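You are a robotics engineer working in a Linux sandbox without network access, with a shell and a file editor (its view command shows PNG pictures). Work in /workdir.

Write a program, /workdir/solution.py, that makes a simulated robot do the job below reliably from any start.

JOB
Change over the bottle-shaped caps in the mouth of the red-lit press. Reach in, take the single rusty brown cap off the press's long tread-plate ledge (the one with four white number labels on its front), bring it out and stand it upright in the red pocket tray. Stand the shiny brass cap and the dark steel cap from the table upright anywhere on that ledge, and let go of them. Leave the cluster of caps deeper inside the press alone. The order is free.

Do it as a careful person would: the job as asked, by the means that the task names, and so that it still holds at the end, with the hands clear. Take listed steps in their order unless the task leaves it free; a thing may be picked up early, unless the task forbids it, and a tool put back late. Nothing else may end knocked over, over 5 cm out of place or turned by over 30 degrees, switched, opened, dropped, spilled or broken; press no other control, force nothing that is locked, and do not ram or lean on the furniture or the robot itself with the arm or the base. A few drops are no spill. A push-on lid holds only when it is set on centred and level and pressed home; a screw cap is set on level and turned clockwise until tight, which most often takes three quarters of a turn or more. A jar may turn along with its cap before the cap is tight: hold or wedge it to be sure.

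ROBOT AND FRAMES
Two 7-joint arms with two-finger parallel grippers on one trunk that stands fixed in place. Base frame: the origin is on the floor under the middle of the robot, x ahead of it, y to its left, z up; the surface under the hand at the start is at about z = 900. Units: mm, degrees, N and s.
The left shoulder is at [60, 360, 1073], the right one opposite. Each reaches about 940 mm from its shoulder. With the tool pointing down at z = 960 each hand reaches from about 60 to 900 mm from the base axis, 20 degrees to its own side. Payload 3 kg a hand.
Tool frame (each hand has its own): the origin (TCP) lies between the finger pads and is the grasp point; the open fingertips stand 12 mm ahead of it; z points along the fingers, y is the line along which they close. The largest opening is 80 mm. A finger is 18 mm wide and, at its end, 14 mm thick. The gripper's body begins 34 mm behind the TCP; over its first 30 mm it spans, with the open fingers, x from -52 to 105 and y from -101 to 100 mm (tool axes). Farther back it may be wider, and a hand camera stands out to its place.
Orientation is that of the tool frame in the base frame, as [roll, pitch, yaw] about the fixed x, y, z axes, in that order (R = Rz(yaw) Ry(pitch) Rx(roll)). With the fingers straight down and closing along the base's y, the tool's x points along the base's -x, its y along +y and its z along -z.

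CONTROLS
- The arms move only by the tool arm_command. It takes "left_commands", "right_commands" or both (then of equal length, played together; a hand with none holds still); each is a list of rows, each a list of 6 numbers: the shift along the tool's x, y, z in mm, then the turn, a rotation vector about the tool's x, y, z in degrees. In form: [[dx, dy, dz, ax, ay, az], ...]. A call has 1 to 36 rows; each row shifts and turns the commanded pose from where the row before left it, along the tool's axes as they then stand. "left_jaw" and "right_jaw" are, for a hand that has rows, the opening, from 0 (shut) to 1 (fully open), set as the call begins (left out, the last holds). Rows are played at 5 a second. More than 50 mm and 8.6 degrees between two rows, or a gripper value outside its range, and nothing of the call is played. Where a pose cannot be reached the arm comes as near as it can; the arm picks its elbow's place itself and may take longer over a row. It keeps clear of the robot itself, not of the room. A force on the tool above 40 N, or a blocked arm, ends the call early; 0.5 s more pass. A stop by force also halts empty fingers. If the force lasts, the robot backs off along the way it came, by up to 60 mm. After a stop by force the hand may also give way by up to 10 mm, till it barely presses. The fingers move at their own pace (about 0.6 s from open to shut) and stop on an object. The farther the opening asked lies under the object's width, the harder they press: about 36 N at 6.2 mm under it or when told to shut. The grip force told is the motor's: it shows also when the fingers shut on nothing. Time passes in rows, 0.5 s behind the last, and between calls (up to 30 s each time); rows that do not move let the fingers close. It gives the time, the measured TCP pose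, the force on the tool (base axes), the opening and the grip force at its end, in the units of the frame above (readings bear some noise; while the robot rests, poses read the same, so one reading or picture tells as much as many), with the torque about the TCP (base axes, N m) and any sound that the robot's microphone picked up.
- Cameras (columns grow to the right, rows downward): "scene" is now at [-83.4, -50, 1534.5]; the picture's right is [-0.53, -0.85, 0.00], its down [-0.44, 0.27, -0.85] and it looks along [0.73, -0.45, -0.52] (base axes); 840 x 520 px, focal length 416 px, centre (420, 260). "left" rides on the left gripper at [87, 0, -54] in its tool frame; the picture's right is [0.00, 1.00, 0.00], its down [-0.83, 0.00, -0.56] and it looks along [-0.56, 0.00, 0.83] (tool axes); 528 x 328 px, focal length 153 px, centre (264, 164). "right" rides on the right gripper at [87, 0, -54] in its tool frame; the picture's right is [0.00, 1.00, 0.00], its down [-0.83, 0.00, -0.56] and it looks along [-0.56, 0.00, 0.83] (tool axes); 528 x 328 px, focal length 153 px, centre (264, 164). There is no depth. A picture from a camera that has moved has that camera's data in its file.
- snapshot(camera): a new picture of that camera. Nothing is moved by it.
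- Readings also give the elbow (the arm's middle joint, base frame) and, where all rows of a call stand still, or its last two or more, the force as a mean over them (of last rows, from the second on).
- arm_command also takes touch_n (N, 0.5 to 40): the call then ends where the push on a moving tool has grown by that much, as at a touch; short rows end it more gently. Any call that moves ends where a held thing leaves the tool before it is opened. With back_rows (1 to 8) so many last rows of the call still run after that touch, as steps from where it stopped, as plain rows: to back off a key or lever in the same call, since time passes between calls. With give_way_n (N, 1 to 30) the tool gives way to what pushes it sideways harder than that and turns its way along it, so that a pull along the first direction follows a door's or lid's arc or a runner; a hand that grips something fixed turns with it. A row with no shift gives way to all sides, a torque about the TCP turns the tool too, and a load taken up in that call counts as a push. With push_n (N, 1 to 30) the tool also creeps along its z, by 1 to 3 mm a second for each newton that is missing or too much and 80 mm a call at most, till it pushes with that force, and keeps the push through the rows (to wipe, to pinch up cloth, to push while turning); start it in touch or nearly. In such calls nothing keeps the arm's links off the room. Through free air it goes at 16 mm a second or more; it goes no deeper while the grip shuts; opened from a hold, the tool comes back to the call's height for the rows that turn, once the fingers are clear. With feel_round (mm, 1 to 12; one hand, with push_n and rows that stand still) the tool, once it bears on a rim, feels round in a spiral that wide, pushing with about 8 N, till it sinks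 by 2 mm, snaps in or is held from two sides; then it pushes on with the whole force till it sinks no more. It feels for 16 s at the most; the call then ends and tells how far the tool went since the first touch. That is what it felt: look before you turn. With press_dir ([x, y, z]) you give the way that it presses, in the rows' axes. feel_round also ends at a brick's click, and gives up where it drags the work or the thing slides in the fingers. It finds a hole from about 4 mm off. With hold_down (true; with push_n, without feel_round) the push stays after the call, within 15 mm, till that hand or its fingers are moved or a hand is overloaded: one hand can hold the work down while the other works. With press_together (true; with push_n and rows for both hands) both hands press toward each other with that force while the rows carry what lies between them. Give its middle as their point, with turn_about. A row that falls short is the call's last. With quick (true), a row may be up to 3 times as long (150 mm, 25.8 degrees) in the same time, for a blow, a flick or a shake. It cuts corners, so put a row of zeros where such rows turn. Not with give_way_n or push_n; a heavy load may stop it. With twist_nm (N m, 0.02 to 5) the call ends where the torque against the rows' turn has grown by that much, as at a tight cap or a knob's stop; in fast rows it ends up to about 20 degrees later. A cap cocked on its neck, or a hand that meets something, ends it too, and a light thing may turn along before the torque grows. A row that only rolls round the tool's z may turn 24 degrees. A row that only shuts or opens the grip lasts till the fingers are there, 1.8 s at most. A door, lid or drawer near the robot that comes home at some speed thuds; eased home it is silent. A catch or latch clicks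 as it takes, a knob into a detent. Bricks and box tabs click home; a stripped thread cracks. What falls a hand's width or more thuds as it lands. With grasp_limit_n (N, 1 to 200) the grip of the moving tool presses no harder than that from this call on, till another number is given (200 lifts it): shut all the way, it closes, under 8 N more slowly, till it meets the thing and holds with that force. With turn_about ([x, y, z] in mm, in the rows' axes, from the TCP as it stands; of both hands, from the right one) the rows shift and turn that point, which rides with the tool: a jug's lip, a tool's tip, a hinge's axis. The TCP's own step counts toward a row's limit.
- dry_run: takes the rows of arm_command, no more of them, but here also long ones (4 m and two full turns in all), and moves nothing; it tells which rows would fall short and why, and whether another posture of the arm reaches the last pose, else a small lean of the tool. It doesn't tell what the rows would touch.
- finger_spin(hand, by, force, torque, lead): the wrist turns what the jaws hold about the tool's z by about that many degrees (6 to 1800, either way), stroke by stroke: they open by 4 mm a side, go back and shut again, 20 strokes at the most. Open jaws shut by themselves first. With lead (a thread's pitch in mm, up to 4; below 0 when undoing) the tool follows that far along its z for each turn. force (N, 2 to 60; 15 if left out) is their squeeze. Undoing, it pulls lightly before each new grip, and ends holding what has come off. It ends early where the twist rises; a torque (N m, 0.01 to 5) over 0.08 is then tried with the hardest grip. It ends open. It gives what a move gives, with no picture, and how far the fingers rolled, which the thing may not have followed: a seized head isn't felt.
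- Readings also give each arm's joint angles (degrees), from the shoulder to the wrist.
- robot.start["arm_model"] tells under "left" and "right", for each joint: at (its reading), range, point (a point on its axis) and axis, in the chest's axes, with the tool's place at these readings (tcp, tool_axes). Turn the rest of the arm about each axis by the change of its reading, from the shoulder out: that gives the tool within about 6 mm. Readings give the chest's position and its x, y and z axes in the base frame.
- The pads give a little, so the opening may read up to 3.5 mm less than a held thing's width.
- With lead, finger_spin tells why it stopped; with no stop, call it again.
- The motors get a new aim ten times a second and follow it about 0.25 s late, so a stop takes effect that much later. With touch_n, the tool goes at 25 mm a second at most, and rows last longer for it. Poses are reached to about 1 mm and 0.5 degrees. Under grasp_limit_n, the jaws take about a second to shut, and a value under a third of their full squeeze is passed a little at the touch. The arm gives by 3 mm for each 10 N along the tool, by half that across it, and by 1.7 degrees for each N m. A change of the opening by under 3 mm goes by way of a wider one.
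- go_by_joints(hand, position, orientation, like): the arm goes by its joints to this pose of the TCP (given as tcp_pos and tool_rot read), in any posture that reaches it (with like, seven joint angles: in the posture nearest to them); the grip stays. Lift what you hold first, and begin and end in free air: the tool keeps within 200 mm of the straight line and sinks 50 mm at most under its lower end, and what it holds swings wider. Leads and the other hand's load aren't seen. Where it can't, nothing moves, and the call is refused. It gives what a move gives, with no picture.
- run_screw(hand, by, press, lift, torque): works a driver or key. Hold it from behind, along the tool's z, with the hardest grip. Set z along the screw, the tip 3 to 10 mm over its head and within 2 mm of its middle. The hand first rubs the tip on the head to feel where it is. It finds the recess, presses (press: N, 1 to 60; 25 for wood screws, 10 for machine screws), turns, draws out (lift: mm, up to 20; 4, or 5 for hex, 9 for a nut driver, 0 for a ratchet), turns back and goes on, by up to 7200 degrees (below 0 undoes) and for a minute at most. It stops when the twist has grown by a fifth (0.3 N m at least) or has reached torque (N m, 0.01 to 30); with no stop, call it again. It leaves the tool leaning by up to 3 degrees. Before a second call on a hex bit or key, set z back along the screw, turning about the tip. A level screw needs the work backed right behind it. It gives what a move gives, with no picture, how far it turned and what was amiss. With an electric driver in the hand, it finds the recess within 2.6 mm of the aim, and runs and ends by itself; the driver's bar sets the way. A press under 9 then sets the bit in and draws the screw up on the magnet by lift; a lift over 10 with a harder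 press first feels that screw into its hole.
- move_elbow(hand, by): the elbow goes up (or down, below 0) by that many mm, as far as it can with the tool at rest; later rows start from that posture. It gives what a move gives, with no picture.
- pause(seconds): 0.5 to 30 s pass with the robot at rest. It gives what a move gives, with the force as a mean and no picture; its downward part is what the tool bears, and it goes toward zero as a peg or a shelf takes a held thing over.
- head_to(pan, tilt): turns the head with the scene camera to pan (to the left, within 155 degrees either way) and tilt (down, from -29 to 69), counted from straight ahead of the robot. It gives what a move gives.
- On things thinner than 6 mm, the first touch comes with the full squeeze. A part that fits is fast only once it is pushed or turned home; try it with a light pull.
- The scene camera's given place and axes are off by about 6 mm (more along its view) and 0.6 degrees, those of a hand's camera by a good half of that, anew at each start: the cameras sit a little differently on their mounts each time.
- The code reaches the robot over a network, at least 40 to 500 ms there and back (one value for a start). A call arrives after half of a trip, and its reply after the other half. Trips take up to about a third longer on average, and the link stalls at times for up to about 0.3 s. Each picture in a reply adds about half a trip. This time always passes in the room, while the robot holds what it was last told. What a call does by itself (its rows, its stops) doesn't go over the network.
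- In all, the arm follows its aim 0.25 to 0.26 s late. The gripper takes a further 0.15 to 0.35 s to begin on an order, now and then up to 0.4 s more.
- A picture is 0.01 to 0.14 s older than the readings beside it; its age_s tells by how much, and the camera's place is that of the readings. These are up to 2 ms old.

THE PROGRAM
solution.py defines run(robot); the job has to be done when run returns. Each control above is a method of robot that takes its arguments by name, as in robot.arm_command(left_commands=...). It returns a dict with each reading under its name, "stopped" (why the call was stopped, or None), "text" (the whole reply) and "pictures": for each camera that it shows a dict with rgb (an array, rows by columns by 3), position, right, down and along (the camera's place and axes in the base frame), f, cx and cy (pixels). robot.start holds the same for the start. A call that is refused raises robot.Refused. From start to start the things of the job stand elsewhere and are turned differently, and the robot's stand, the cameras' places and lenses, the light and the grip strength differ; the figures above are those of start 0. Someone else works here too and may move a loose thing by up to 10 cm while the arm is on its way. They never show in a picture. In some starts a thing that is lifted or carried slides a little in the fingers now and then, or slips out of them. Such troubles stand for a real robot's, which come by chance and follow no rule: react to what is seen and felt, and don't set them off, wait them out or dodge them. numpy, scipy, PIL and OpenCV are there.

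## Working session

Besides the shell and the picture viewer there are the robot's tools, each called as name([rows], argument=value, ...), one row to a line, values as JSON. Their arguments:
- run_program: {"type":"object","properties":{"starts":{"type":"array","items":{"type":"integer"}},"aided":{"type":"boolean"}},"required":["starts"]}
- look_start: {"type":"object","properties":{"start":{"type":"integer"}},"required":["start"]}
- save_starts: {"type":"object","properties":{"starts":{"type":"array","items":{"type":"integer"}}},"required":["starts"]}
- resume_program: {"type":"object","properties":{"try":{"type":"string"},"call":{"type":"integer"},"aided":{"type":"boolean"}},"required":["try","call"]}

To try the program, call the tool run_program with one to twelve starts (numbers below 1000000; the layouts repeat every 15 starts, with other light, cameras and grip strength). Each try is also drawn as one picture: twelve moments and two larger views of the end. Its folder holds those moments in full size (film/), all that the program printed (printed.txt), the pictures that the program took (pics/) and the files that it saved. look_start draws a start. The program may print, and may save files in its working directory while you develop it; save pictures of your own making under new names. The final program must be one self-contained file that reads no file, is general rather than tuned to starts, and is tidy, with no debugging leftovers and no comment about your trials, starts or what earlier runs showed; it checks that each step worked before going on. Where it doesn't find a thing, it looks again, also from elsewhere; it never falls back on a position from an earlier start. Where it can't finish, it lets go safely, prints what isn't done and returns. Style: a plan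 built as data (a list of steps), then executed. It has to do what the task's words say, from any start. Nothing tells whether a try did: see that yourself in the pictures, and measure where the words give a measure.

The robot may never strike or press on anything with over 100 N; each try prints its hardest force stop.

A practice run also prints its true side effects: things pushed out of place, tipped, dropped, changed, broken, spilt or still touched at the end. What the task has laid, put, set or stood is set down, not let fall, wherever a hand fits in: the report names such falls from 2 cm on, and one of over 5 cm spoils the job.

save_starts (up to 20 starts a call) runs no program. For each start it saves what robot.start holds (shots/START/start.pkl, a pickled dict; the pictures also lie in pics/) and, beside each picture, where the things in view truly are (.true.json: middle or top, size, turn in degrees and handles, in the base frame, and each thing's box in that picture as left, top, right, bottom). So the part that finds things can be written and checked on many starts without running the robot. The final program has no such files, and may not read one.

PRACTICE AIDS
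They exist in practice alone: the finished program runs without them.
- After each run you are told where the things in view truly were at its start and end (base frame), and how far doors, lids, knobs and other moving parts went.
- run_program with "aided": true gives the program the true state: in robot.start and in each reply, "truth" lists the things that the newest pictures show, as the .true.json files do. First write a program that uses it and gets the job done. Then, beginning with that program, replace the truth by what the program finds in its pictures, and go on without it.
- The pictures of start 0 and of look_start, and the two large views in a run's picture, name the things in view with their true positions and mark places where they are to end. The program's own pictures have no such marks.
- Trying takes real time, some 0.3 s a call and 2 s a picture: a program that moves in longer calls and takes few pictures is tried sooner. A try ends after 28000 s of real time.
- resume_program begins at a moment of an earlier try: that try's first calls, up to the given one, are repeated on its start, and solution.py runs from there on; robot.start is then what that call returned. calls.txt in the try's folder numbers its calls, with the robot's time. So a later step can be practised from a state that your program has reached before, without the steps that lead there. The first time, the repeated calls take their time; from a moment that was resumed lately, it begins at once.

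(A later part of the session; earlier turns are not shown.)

```bash
cd /workdir/dev && cat src/10_head.py src/20_arm.py src/30_view.py
```

```text
"""Change over the caps of the red-lit press.

The rusty cap goes from the ledge into a pocket of the red tray; the brass cap
and the steel cap go from the table onto the ledge. The arm on the side of the
tray does the work, with the hand tilted so that it reaches the ledge and its
camera looks down on the cap. A cap that slips out is looked for and picked up
again, by the other arm if need be. The steps are listed in PLAN, at the end.
Units are mm, degrees and N, in the base frame unless said otherwise.
"""
from contextlib import suppress
from dataclasses import dataclass
from functools import cache
from itertools import chain, cycle, islice, product
from operator import itemgetter
from typing import Callable

import cv2
import numpy as np
from scipy.ndimage import distance_transform_edt, map_coordinates
from scipy.sparse.csgraph import dijkstra
from scipy.spatial.transform import Rotation

UP = np.array([0.0, 0.0, 1.0])
LEVEL = np.array([1.0, 1.0, 0.0])

# Sizes of the things. Where they stand is measured anew in every run.
TABLE_Z = 900.0
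LEDGE_Z = 1166.0
LEDGE_HALF = np.array([60.0, 480.0])
LEDGE_FRONT = -76.0
LEDGE_LANE = -30.0     # where caps are raised and lowered, well away from the ledge's open back
TABLE_LANE = -480.0    # the same for the table and its front edge
GLOW_REACH = 280.0
POCKET_Z = TABLE_Z + 6.0
TRAY_HALF = np.array([68.0, 116.0])
TRAY_BODY_HALF = np.array([68.0, 99.0])
TRAY_HEIGHT = 30.0
POCKET_HALF = np.array([23.0, 23.0])
POCKET_RIM = 26.0
POCKETS = [(x, y) for x in (-31.5, 31.5) for y in (-63.0, 0.0, 63.0)]
CAP_RADIUS = 18.2
CAP_HEIGHT = 78.0
OPEN, SHUT = 80.0, 0.0
GRIPPING = 29.5        # the full squeeze on a cap's body; the fingers cannot snap onto its neck and flick it away
PARKING = np.array([280.0, 450.0, 1440.0])


class Setback(Exception):
    """A step went wrong; it may be tried again after a fresh look."""


class Slip(Setback):
    """The cap has moved in the fingers, or has left them."""


class Unreachable(Setback):
    """None of the routes on offer can be taken."""


# ---------------------------------------------------------------- geometry

def unit(v):
    return v / np.linalg.norm(v, axis=-1, keepdims=True)


def heading(degrees):
    return np.array([np.cos(np.radians(degrees)), np.sin(np.radians(degrees)), 0.0])


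def azimuth_of(vector):
    return np.degrees(np.arctan2(vector[1], vector[0]))


def about_z(degrees):
    return np.column_stack([heading(degrees), heading(degrees + 90), UP])


def outside(beyond):
    """The signed distance from a solid, given how far a point lies beyond each pair of its faces."""
    return np.linalg.norm(np.maximum(beyond, 0), axis=-1) + np.minimum(beyond.max(-1), 0)


def tilted(azimuth, tilt):
    """Tool axes with the fingers leaning from straight down toward azimuth, camera on top."""
    sin, cos = np.sin(np.radians(tilt)), np.cos(np.radians(tilt))
    x = cos * heading(azimuth) + sin * UP
    z = sin * heading(azimuth) - cos * UP
    return np.column_stack([x, np.cross(z, x), z])


@dataclass
class Pose:
    """An origin and the axes (as columns) of a frame."""
    origin: np.ndarray
    axes: np.ndarray

    @staticmethod
    def level(x, y, z, yaw):
        return Pose(np.array([x, y, z], float), about_z(yaw))

    @property
    def yaw(self):
        return azimuth_of(self.axes[:, 0])

    def out_of(self, local):
        return np.asarray(local) @ self.axes.T + self.origin

    def into(self, points):
        return (np.asarray(points) - self.origin) @ self.axes

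    def shifted(self, by):
        return Pose(self.origin + by, self.axes)


@dataclass
class Cap:
    """The middle of a cap's foot, and the direction from there to its neck."""
    foot: np.ndarray
    axis: np.ndarray

    @staticmethod
    def around(middle, axis):
        return Cap(middle - axis * CAP_HEIGHT / 2, axis)

    @property
    def middle(self):
        return self.foot + self.axis * CAP_HEIGHT / 2

    @property
    def top(self):
        return self.foot + self.axis * CAP_HEIGHT

    @property
    def upright(self):
        return self.axis[2] > np.cos(np.radians(12))

    def shifted(self, by):
        return Cap(self.foot + by, self.axis)

    def out_of(self, frame):
        return Cap(frame.out_of(self.foot), frame.axes @ self.axis)

    def into(self, frame):
        return Cap(frame.into(self.foot), self.axis @ frame.axes)

    def distance(self, points):
        height = (points - self.foot) @ self.axis
        radial = np.linalg.norm(points - self.foot - height[..., None] * self.axis, axis=-1)
        return np.min([outside(np.stack([radial - radius, np.abs(height - top / 2) - top / 2], -1))
                       for radius, top in ((CAP_RADIUS + 2, 60), (11, CAP_HEIGHT + 1))], 0)


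@dataclass
class Box:
    """An obstacle."""
    centre: Pose
    half: np.ndarray

    @staticmethod
    def within(frame, low, high):
        low, high = np.array(low, float), np.array(high, float)
        return Box(Pose(frame.out_of((low + high) / 2), frame.axes), (high - low) / 2)

    def distance(self, points):
        return outside(np.abs(self.centre.into(points)) - self.half)


def room(obstacles, points):
    """How far each point is from the nearest obstacle."""
    return np.min([obstacle.distance(points) for obstacle in obstacles], 0)


# The hand's camera in the tool frame, and a finger's sections from its tip back:
# z, inner and outer y from the pad's face, and half its width in x.
HAND_CAMERA = Pose(np.array([87.0, 0.0, -54.0]), np.array([[0, -0.8257, -0.564], [1, 0, 0], [0, -0.564, 0.8257]]))
FINGER = [(12, 0, 14, 9), (-10, 0, 15, 9), (-24, 6, 25, 11), (-40, 6, 36, 12)]


def furniture(ledge):
    """What is fixed in the cell, set out from the middle of the ledge's top."""
    table = TABLE_Z - LEDGE_Z
    spans = [
        ((-700, -2000, table - 60), (500, 2000, table)),            # table top
        ((LEDGE_FRONT, -510, -56), (75, 530, 0)),                   # ledge
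        ((LEDGE_FRONT, -510, 0), (-69, 530, 20)),                   # lip along its front
        ((LEDGE_FRONT, -510, 0), (75, -495, 20)),                   # lips at its ends
        ((LEDGE_FRONT, 510, 0), (75, 530, 20)),
        ((70, -520, table), (500, 700, -50)),                       # below it: bins, their handles, and posts
        ((61, -520, table), (90, 700, table + 138)),
        ((48, -520, table + 100), (90, 700, table + 126)),
        *[((48, y - 14, table), (90, y + 14, -50)) for y in range(-510, 511, 255)],
        ((85, -700, table), (500, 700, 45)),                        # chutes behind it
        ((130, -700, table), (500, 700, 900)),                      # inside of the press
        ((-300, 540, table), (130, 900, 900)),                      # post and hoses
        ((-850, 620, table), (-540, 1100, 10)),                     # control desk
        ((-675, -825, table), (-500, -660, table + 42)),            # height gauge: base, column and head
        ((-560, -770, table), (-510, -715, 60)),
        ((-650, -790, table + 125), (-510, -690, 60)),
        ((-465, -840, table), (-230, -660, table + 28)),            # scale
        ((-25, -810, table), (130, -555, table + 18)),              # foot plate of the press
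        ((-700, -2000, table), (500, -890, 90)),                    # pan and stands
    ]
    return [Box.within(ledge, low, high) for low, high in spans] + start_buttons(ledge)


def start_buttons(ledge):
    table = TABLE_Z - LEDGE_Z
    return [Box.within(ledge, (-408, y - 38, table), (-332, y + 38, table + 78)) for y in (-255, 255)]


def brinks(ledge):
    """The edges over which a cap could roll."""
    table = TABLE_Z - LEDGE_Z
    return [Box.within(ledge, (-900, -2000, table), (-650, 2000, table + 60)),
            Box.within(ledge, (40, -510, 0), (90, 530, 60))]


def table_space(ledge):
    """Where loose things may be on the table."""
    return Box.within(ledge, (-700, -890, TABLE_Z - LEDGE_Z), (50, 620, TABLE_Z - LEDGE_Z + 85))


def ledge_space(ledge):
    """Where loose things may be on the ledge."""
    return Box.within(ledge, (-80, -505, 0), (85, 525, 85))


# ------------------------------------------------- kinematics and planning

def hand_balls(opening, held=None):
    """Balls (x, y, z, radius) that cover the gripper, its camera, the wrist and a held cap, in the tool frame."""
    palm = [(x, y, z, 12) for x in (-40, -8, 24) for y in np.linspace(-89, 89, 9) for z in (-50, -75, -100)]
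    fingers = [(0, side * (opening / 2 + y), z, radius)
               for side in (-1, 1) for y, z, radius in ((7, 3, 12), (12, -14, 13), (18, -30, 14))]
    behind = [(87, 0, -56, 24), (55, 0, -72, 20), (0, 0, -135, 60), (0, 0, -190, 55), (0, 0, -235, 55)]
    load = [(*(held.foot + held.axis * height), CAP_RADIUS + 3) for height in (12, 36, 60)] if held else []
    return np.array(palm + fingers + behind + load, float)


OPEN_HAND, SHUT_HAND = hand_balls(OPEN), hand_balls(SHUT)


def hand_gap(obstacles, pose, balls=OPEN_HAND):
    return (room(obstacles, pose.out_of(balls[:, :3])) - balls[:, 3]).min()


class Arm:
    """Kinematics of one arm, for many postures at once (joint angles in radians)."""

    def __init__(self, model, chest):
        self.at = np.radians(model["at"])
        self.low, self.high = np.radians(model["range"]).T
        self.points = np.array(model["point"]) + chest
        self.axes = unit(np.array(model["axis"]))
        self.tcp = np.array(model["tcp"]) + chest
        self.tool = Rotation.from_matrix(np.transpose(model["tool_axes"])).as_matrix()
        self.shoulder = self.points[0]

    def forward(self, q):
        """TCP, tool axes, and each joint's point and axis."""
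        q = np.atleast_2d(q)
        turn, shift = np.tile(np.eye(3), (len(q), 1, 1)), np.zeros((len(q), 3))
        points, axes = [], []
        for point, axis, angle in zip(self.points, self.axes, (q - self.at).T[..., None, None]):
            points.append(turn @ point + shift)
            axes.append(turn @ axis)
            cross = np.cross(np.eye(3), axis)
            turn = turn @ (np.eye(3) + np.sin(angle) * cross + (1 - np.cos(angle)) * (cross @ cross))
            shift = points[-1] - turn @ point
        return turn @ self.tcp + shift, turn @ self.tool, np.stack(points, 1), np.stack(axes, 1)

    def pose(self, q):
        tcp, tool, _, _ = self.forward(q)
        return Pose(tcp[0], tool[0])

    def solve(self, origins, tool_axes, seeds, rounds=30):
        """The postures near the seeds that reach the poses, and which of them do."""
        q = np.array(seeds, float, ndmin=2)
        for _ in range(rounds):
            tcp, tool, points, axes = self.forward(q)
            turn = Rotation.from_matrix(tool_axes @ tool.transpose(0, 2, 1)).as_rotvec()
            error = np.hstack([(origins - tcp) / 300, turn])
            effect = np.concatenate([np.cross(axes, tcp[:, None] - points) / 300, axes], 2)
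            damped = effect.transpose(0, 2, 1) @ effect + 1e-3 * np.eye(6)
            step = (effect @ np.linalg.solve(damped, error[..., None]))[..., 0]
            step *= 0.5 / np.maximum(0.5, np.abs(step).max(1, keepdims=True))
            q = np.clip(q + step, self.low + 0.05, self.high - 0.05)
        return q, np.linalg.norm(error, axis=1) < 4e-3

    def leeway(self, q):
        """Degrees to the nearest joint limit or to a stretched elbow."""
        limits = np.minimum(q - self.low, self.high - q).min(1)
        return np.minimum(np.degrees(limits), np.degrees(q[:, 3]) - 30)

    def balls(self, q, on_tool=OPEN_HAND):
        """Centres and radii of the balls on the tool, and of balls that cover the links."""
        tcp, tool, points, axes = self.forward(q)
        elbow, wrist, hinge = points[:, 3], points[:, 4], axes[:, 5]
        links = [elbow + (wrist - elbow) * part for part in (0, 0.25, 0.5, 0.75, 1)]
        links += [wrist + 70 * hinge, wrist - 70 * hinge]
        centres = np.hstack([tcp[:, None] + on_tool[:, :3] @ tool.transpose(0, 2, 1), np.stack(links, 1)])
        return centres, np.r_[on_tool[:, 3], [70] * 5, [58] * 2]

    def as_boxes(self, q):
        """This arm as obstacles for the other one."""
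        centres, radii = self.balls(q)
        _, _, points, _ = self.forward(q)
        parts = [(centre, radius) for centre, radius in zip(centres[0], radii) if radius > 20]
        parts += [((self.shoulder + points[0, 3]) / 2, 75), (self.pose(q).out_of([0, 0, -50]), 100)]
        return [Box(Pose(centre, np.eye(3)), np.full(3, 0.9 * radius)) for centre, radius in parts]

    def pedestal(self):
        return Box.within(Pose(self.shoulder, np.eye(3)), (-90, -80, -400), (70, 80, 70))


class Planner:
    """Finds postures and ways for one arm among obstacles."""
    PLAIN = np.random.default_rng(0).uniform([-80, -30, -50, 40, -90, 10, -200],
                                             [80, 50, 50, 150, 90, 130, 100], (24, 7))
    WRIST_OVER = [(side * turn, 60, -side * turn, 90, side * wrist, bend, side * 90)
                  for side in (-1, 1) for turn, wrist, bend in ((20, 140, 45), (50, 140, 45), (40, 60, 0))]
    SEEDS = np.radians(np.vstack([PLAIN, WRIST_OVER]))
    LEAST_GAP = 3.0
    TRAVEL_WEIGHTS = np.array([1.0, 1.0, 1.0, 0.5, 0.7, 0.3, 0.2])
    DETOURS = [(x, 0, z) for x, z in ((0, 30), (0, 80), (-80, 80), (-70, 0), (-140, 0), (-220, 50), (0, 160),
                                      (-80, 160), (-160, 160), (80, 160), (-80, 260), (-200, 260), (80, 260))]

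    def __init__(self, arm, on_tool, obstacles):
        self.arm, self.on_tool, self.obstacles = arm, on_tool, obstacles

    def gaps(self, q, links_only=False):
        """The gap to each obstacle (rows) in each posture (columns)."""
        centres, radii = self.arm.balls(q, self.on_tool[:0] if links_only else self.on_tool)
        return np.array([(obstacle.distance(centres) - radii).min(1) for obstacle in self.obstacles])

    def posture_cost(self, q, now):
        _, _, points, _ = self.arm.forward(q)
        low_elbow = np.maximum(self.arm.shoulder[2] + 150 - points[:, 3, 2], 0)
        twisted = np.maximum(np.degrees(np.abs(q[:, [0, 2, 4]])) - 60, 0).sum(1)
        cramped = np.maximum(22 - self.arm.leeway(q), 0)
        return 4 * np.abs(q - now) @ self.TRAVEL_WEIGHTS + 0.1 * low_elbow + 0.15 * twisted + 1.5 * cramped

    def rank(self, routes, penalties, now):
        """The routes that can be followed, best first, as (cost, index, first posture).

        A route is a list of tool poses, followed in straight lines; all are equally long.
        """
        origins = np.array([[pose.origin for pose in route] for route in routes])
        axes = np.array([[pose.axes for pose in route] for route in routes])
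        seeds = np.vstack([now, self.SEEDS])
        index = np.repeat(np.arange(len(routes)), len(seeds))
        tightest = np.argmin([round(hand_gap(self.obstacles, pose, self.on_tool)) for pose in routes[0]])
        q, reached = self.arm.solve(origins[index, tightest], axes[index, tightest], np.tile(seeds, (len(routes), 1)))
< truncated lines 354-455 >
...adings
        if self.gripping and not self.holding:
            raise Slip("the fingers are empty")
        return readings["stopped"] is not None

    def rest(self, seconds=0.5):
        self.take(self.robot.pause(seconds=seconds))

    def play(self, rows, **options):
        return self.take(self.robot.arm_command(**{f"{self.side}_commands": rows}, **options))

    def set_jaw(self, opening):
        self.gripping = False
        self.play([self.STILL] * 5, **{f"{self.side}_jaw": opening / OPEN})

    def grip(self):
        self.set_jaw(GRIPPING)
        if abs(self.width - 2 * CAP_RADIUS) > 4:
            raise Setback("the fingers did not close on the cap's body")
        self.gripping = True

    def rows_through(self, goals, step):
        rows = []
        for start, goal in zip([self.pose, *goals], goals):
            shift = goal.origin - start.origin
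            turn = Rotation.from_matrix(start.axes.T @ goal.axes).as_rotvec(degrees=True)
            needed = np.ceil(max(np.linalg.norm(shift) / step, np.linalg.norm(turn) / 5))
            count = int(np.clip(needed, 1, 34 // len(goals)))
            axes = start.axes @ Rotation.from_rotvec(np.outer(np.arange(count) / count, turn), degrees=True).as_matrix()
            rows += [(np.r_[shift @ at, turn] / count).tolist() for at in axes]
        return rows

    def glide(self, *goals, step=20.0):
        """Goes in straight lines."""
        if self.play(self.rows_through(goals, step) + [self.STILL] * 2):
            raise Setback(self.readings["stopped"])
        if np.linalg.norm(self.pose.origin - goals[-1].origin) > 6:
            raise Setback("the arm fell short of its aim")

    def creep(self, goal, step=2.0, touch=3.0):
        """Goes gently in a straight line till it touches; tells whether it did."""
        return self.play(self.rows_through([goal], step), touch_n=touch)

    def _go_by_joints(self, q):
        pose = self.arm.pose(q)
        angles = Rotation.from_matrix(pose.axes).as_euler("xyz", degrees=True)
        return self.take(self.robot.go_by_joints(hand=self.side, position=pose.origin.tolist(),
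                                                 orientation=angles.tolist(), like=np.degrees(q).tolist()))

    def swing(self, goal):
        """Goes by its joints to a posture, in pieces so that it keeps to the planned way; False if refused.

        If it bumps into something, it marks the place and goes back the way it came.
        """
        start = self.joints
        postures = np.linspace(start, goal, 1 + int(np.ceil(np.abs(goal - start).max() / np.radians(100))))
        try:
            for before, q in zip(postures, postures[1:]):
                if self._go_by_joints(q):
                    why = self.readings["stopped"]
                    self.bumps.append(Box.within(self.pose, (-40, -60, -200), (60, 60, 0)))
                    self._go_by_joints(before)
                    raise Setback(why)
        except self.robot.Refused:
            return False
        return True


# ---------------------------------------------------------------- pictures

class View:
    """A picture, its camera, and what of it the gripper hides.

    mount is the camera's error on its mount: a shift and a turn in the camera's own axes.
    grey is the colour in which the camera shows the table.
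    """

    def __init__(self, picture, opening=None, mount=np.zeros(6), grey=np.full(3, 110.0)):
        self.grey = grey
        self.rgb = np.asarray(picture["rgb"], np.float32)[..., :3]
        axes = np.column_stack([picture["right"], picture["down"], picture["along"]])
        self.nominal = Pose(np.array(picture["position"], float), Rotation.from_matrix(axes).as_matrix())
        self.focal = picture["f"]
        self.centre = np.array([picture["cx"], picture["cy"]]) - 0.5
        self.remount(mount)
        self.clear = np.ones(self.rgb.shape[:2], np.float32)
        self.murky = self.glow = np.zeros_like(self.clear)
        if opening is not None:
            self.hide_gripper(opening)

    def remount(self, mount):
        self.mount = np.array(mount)
        turn = Rotation.from_rotvec(mount[3:], degrees=True).as_matrix()
        self.camera = Pose(self.nominal.out_of(mount[:3]), self.nominal.axes @ turn)

    def hide_gripper(self, opening):
        tool = Pose(self.nominal.out_of(HAND_CAMERA.into(np.zeros(3))), self.nominal.axes @ HAND_CAMERA.axes.T)
        margin = 1.0 if self.mount.any() else 4.0
        for side in (-1, 1):
            for sections in zip(FINGER, FINGER[1:]):
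                self.hide(tool.out_of([(x * (wide + margin), side * (opening / 2 + y), z)
                                       for z, inner, outer, wide in sections
                                       for x in (-1, 1) for y in (inner - margin, outer + margin)]))
        palm_edge = self.project(tool.out_of([31 + margin, 0, -40]))[1]
        self.clear[int(palm_edge):] = 0

    def hide(self, points):
        cv2.fillConvexPoly(self.clear, cv2.convexHull(np.round(self.project(points)).astype(np.int32)), 0)

    def mark_press(self, ledge):
        """Marks the table in the press's red glow, and as murky what has the colours of caps.

        That is the inside of the press, and the yellow boxes of its start buttons.
        """
        pixels = np.moveaxis(np.indices(self.clear.shape)[::-1], 0, -1)
        level = LEDGE_Z if self.camera.origin[2] > LEDGE_Z else TABLE_Z
        murky = ledge.into(self.on_level(pixels, level))[..., 0] > LEDGE_HALF[0] + 4
        for height in (1, 25, 50):
            murky |= room(start_buttons(ledge), self.on_level(pixels, TABLE_Z + height)) < 0
        self.murky = np.float32(murky)
        self.glow = np.float32(ledge.into(self.on_level(pixels, TABLE_Z))[..., 0] > -GLOW_REACH)

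    def project(self, points):
        """Pixels of points; those behind the camera land far outside the picture."""
        local = self.camera.into(points)
        depth = local[..., 2:]
        return np.where(depth > 1, self.centre + self.focal * local[..., :2] / np.maximum(depth, 1), -1e4)

    def rays(self, pixels):
        flat = (np.asarray(pixels, float) - self.centre) / self.focal
        return np.concatenate([flat, np.ones_like(flat[..., :1])], -1) @ self.camera.axes.T

    def on_level(self, pixels, z):
        rays = self.rays(pixels)
        return self.camera.origin + rays * (z - self.camera.origin[2]) / np.minimum(rays[..., 2:], -1e-3)

    def shows(self, points):
        return sample(self.clear, self.project(points)) > 0.99


def sample(image, pixels):
    """The image's values at fractional pixels; zero outside it."""
    coordinates = np.moveaxis(pixels[..., ::-1], -1, 0)
    if image.ndim == 2:
        return map_coordinates(image, coordinates, order=1, prefilter=False)
    return np.stack([sample(layer, pixels) for layer in np.moveaxis(image, -1, 0)], -1)


def blur(image, sigma):
    return cv2.GaussianBlur(image, (0, 0), sigma)


def ramp(values, zero, one):
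    return np.clip((values - zero) / (one - zero), 0, 1)


def level_grid(middle, reach, step, z):
    """Points of a level square, indexed by x and y."""
    ticks = np.arange(-reach, reach + step / 2, step)
    x, y = np.meshgrid(middle[0] + ticks, middle[1] + ticks, indexing="ij")
    return np.stack([x, y, np.full_like(x, z)], -1)


def rectangle(middle, half, z, spacing, inset):
    """Points along the sides of a level rectangle, with the sides' directions."""
    points, directions = [], []
    for along, across in ((0, 1), (1, 0)):
        run = half[along] - inset
        for side in (-1, 1):
            for offset in np.linspace(-run, run, int(2 * run / spacing) + 1):
                point = np.array([*middle, z], float)
                point[along] += offset
                point[across] += side * half[across]
                points.append(point)
                directions.append(np.eye(3)[along])
    return np.array(points), np.array(directions)


def trace_lines(view, response, points, directions, reach):
    """Where a response peaks across model lines: the pixels, the lines' normals, and which were found."""
    pixels = view.project(points)
    along = unit(view.project(points + directions) - pixels + 1e-9)
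    normals = along[:, ::-1] * [1, -1]
    offsets = np.arange(-reach, reach + 0.01, 0.25)
    probes = pixels[:, None] + normals[:, None] * offsets[:, None]
    values = np.mean([response(probes + slide * along[:, None], normals[:, None]) for slide in (-1, 0, 1)], 0)
    best = np.argmax(values, 1)
    weights = np.maximum(values - 0.5 * values.max(1, keepdims=True), 0)
    weights *= np.abs(offsets - offsets[best][:, None]) < 1.6
    centres = weights @ offsets / (weights.sum(1) + 1e-9)
    found = (best > 0) & (best < len(offsets) - 1) & (values.max(1) > 0.04) & (sample(view.clear, probes).min(1) > 0.99)
    return pixels + normals * centres[:, None], normals, found


def robust_fit(residuals, start, spread, noise=0.3):
    """Least squares that ignores stray residuals; spread is how far each value may be expected from zero."""
    values = np.array(start, float)
    for width in (8, 5, 3, 2, 2):
        now = residuals(values) / noise
        slopes = np.column_stack([(residuals(values + 0.01 * e) / noise - now) / 0.01 for e in np.eye(len(values))])
        weighted = slopes / (1 + (now[:, None] / width) ** 2)
        prior = np.diag(spread ** -2.0)
        values -= np.linalg.solve(weighted.T @ slopes + prior, weighted.T @ now + prior @ values)
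    return values


def line_errors(view, frame, traced):
    points, pixels, normals = traced
    return ((view.project(frame.out_of(points)) - pixels) * normals).sum(1)


def nudged(pose, change):
    return Pose(pose.origin + [change[0], change[1], 0], about_z(change[2]) @ pose.axes)


def refit(view, frame, traced):
    """A level frame, shifted and turned so that its lines fall on the traced ones."""
    spread = np.array([9.0, 9.0, 5.0])
    return nudged(frame, robust_fit(lambda v: line_errors(view, nudged(frame, v), traced), np.zeros(3), spread))


# -------------------------------------------------------------------- tray

TRAY_RIMS = [np.vstack(part) for part in zip(*[rectangle(pocket, POCKET_HALF, POCKET_RIM, 4, 4) for pocket in POCKETS])]
MOUNT_SPREAD = np.array([4.0, 4.0, 6.0, 0.6, 0.6, 0.6])


def redness(view):
    """1 on the tray's red, 0 on the grey table."""
    red, green, blue = np.moveaxis(blur(view.rgb, 0.8) + 4, -1, 0)
    return ramp(np.log(red / np.maximum(green, blue)), 0.3, 0.55)


def spot_tray(view):
    """The rough place of the red tray in a picture from afar, or None."""
    grid = level_grid((400, 0), 1000, 5, TABLE_Z + 15)[120:270]
    pixels = view.project(grid)
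    red = (sample(redness(view) * view.clear, pixels) > 0.5).astype(np.uint8)
    red = cv2.morphologyEx(red, cv2.MORPH_OPEN, np.ones((5, 5), np.uint8))
    count, labels, stats, _ = cv2.connectedComponentsWithStats(red)
    detail = sample(np.abs(blur(view.rgb[..., 0], 0.7) - blur(view.rgb[..., 0], 2.5)) / (view.rgb[..., 0] + 20), pixels)
    blobs = [labels == k for k in range(1, count) if 350 < stats[k, cv2.CC_STAT_AREA] < 2200]
    blobs = [blob for blob in blobs if detail[blob].mean() > 0.04]
    if not blobs:
        return None
    middle = grid[max(blobs, key=np.sum)].mean(0)
    return Pose.level(middle[0], middle[1], TABLE_Z, 0)


def match_tray(view, near):
    """The tray's pose to a few mm, from the pattern of its rims within reach of a place, or None."""
    step, size = 2.0, 70
    grid = level_grid(near.origin, 290, step, TABLE_Z + POCKET_RIM)
    pixels = view.project(grid)
    red, clear = sample(redness(view), pixels), sample(view.clear, pixels) > 0.99
    bright = np.log(sample(view.rgb[..., 0], pixels) + 8)
    ridges = np.clip(blur(bright, 0.7) - blur(bright, 2.0), -0.15, 0.15) * red * clear
    paint = (red - 0.5) * clear
    patch = level_grid((0, 0), size * step, step, 0)
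    best = (-np.inf, None)
    for yaw in np.arange(-90, 90, 3.0):
        local = np.abs(patch @ about_z(yaw))[..., :2]
        off_rim = np.min([np.abs(np.abs(local - pocket).max(-1) - POCKET_HALF[0]) for pocket in POCKETS], 0)
        rims = np.exp(-(off_rim / 2.5) ** 2)
        inside = (local < TRAY_BODY_HALF).all(-1)
        score = (cv2.matchTemplate(np.float32(ridges), np.float32(rims / rims.sum() / 0.15), cv2.TM_CCORR)
                 + cv2.matchTemplate(np.float32(paint), np.float32(inside / inside.sum()), cv2.TM_CCORR))
        row, column = np.unravel_index(np.argmax(score), score.shape)
        if score[row, column] > best[0]:
            best = (score[row, column], Pose.level(*grid[row + size, column + size, :2], TABLE_Z, yaw))
    return best[1] if best[0] > 0.2 else None


def trace_rims(view, tray, reach):
    bright = np.log(blur(view.rgb @ np.float32([0.6, 0.3, 0.1]), 0.5) + 8)

    def ridge(pixels, normals):
        flanks = sample(bright, pixels + 2 * normals) + sample(bright, pixels - 2 * normals)
        return sample(bright, pixels) - flanks / 2

    points, directions = TRAY_RIMS
    pixels, normals, found = trace_lines(view, ridge, tray.out_of(points), directions @ tray.axes.T, reach)
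    return points[found], pixels[found], normals[found]


def find_tray(view, near):
    """The tray's exact pose in a hand picture, or None."""
    tray = match_tray(view, near)
    if tray is None:
        return None
    for reach in (4, 2.5):
        traced = trace_rims(view, tray, reach)
        tray = refit(view, tray, traced)
    tolerance = 0.7 if view.mount.any() else 2.0
    return tray if np.sum(np.abs(line_errors(view, tray, traced)) < tolerance) > 60 else None


def calibrate(sightings):
    """From (view, tray) pairs from different sides: the camera's mount error, the tray, and the misfit in pixels."""
    for view, _ in sightings:
        view.remount(np.zeros(6))
    traces = [(view, trace_rims(view, tray, 4)) for view, tray in sightings]
    tray, values = sightings[-1][1], np.zeros(9)

    def errors(trial):
        moved = nudged(tray, trial[6:])
        for view, _ in traces:
            view.remount(trial[:6])
        return np.concatenate([line_errors(view, moved, traced) for view, traced in traces])

    for (view, traced), (_, seen) in zip(traces, sightings):
        if abs(seen.yaw - tray.yaw) > 90:
            traced[0][:, :2] *= -1
    for _ in range(2):
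        values = robust_fit(errors, values, np.r_[MOUNT_SPREAD, 20, 20, 5])
        errors(values)
        traces = [(view, trace_rims(view, nudged(tray, values[6:]), 2.5)) for view, _ in traces]
    tray = nudged(tray, values[6:])
    return values[:6], tray, max(np.median(np.abs(line_errors(view, tray, traced))) for view, traced in traces)


def table_grey(view, near):
    """The colour in which a camera shows the bare table."""
    points = level_grid(near, 200, 8, TABLE_Z)
    colours = sample(view.rgb, view.project(points[view.shows(points)]))
    return np.median(colours[np.ptp(np.log(colours + 4), axis=1) < 0.27], 0)
```

```bash
cd /workdir/dev && rm -rf src_037 && cp -r src src_037 && cp ../solution.py solution_037.py && grep -n "truth\|open(\|pickle\|savez\|imwrite" ../solution.py | head; python -m pyflakes ../solution.py 2>&1 | head
```

```text
python3.13: No module named pyflakes
```

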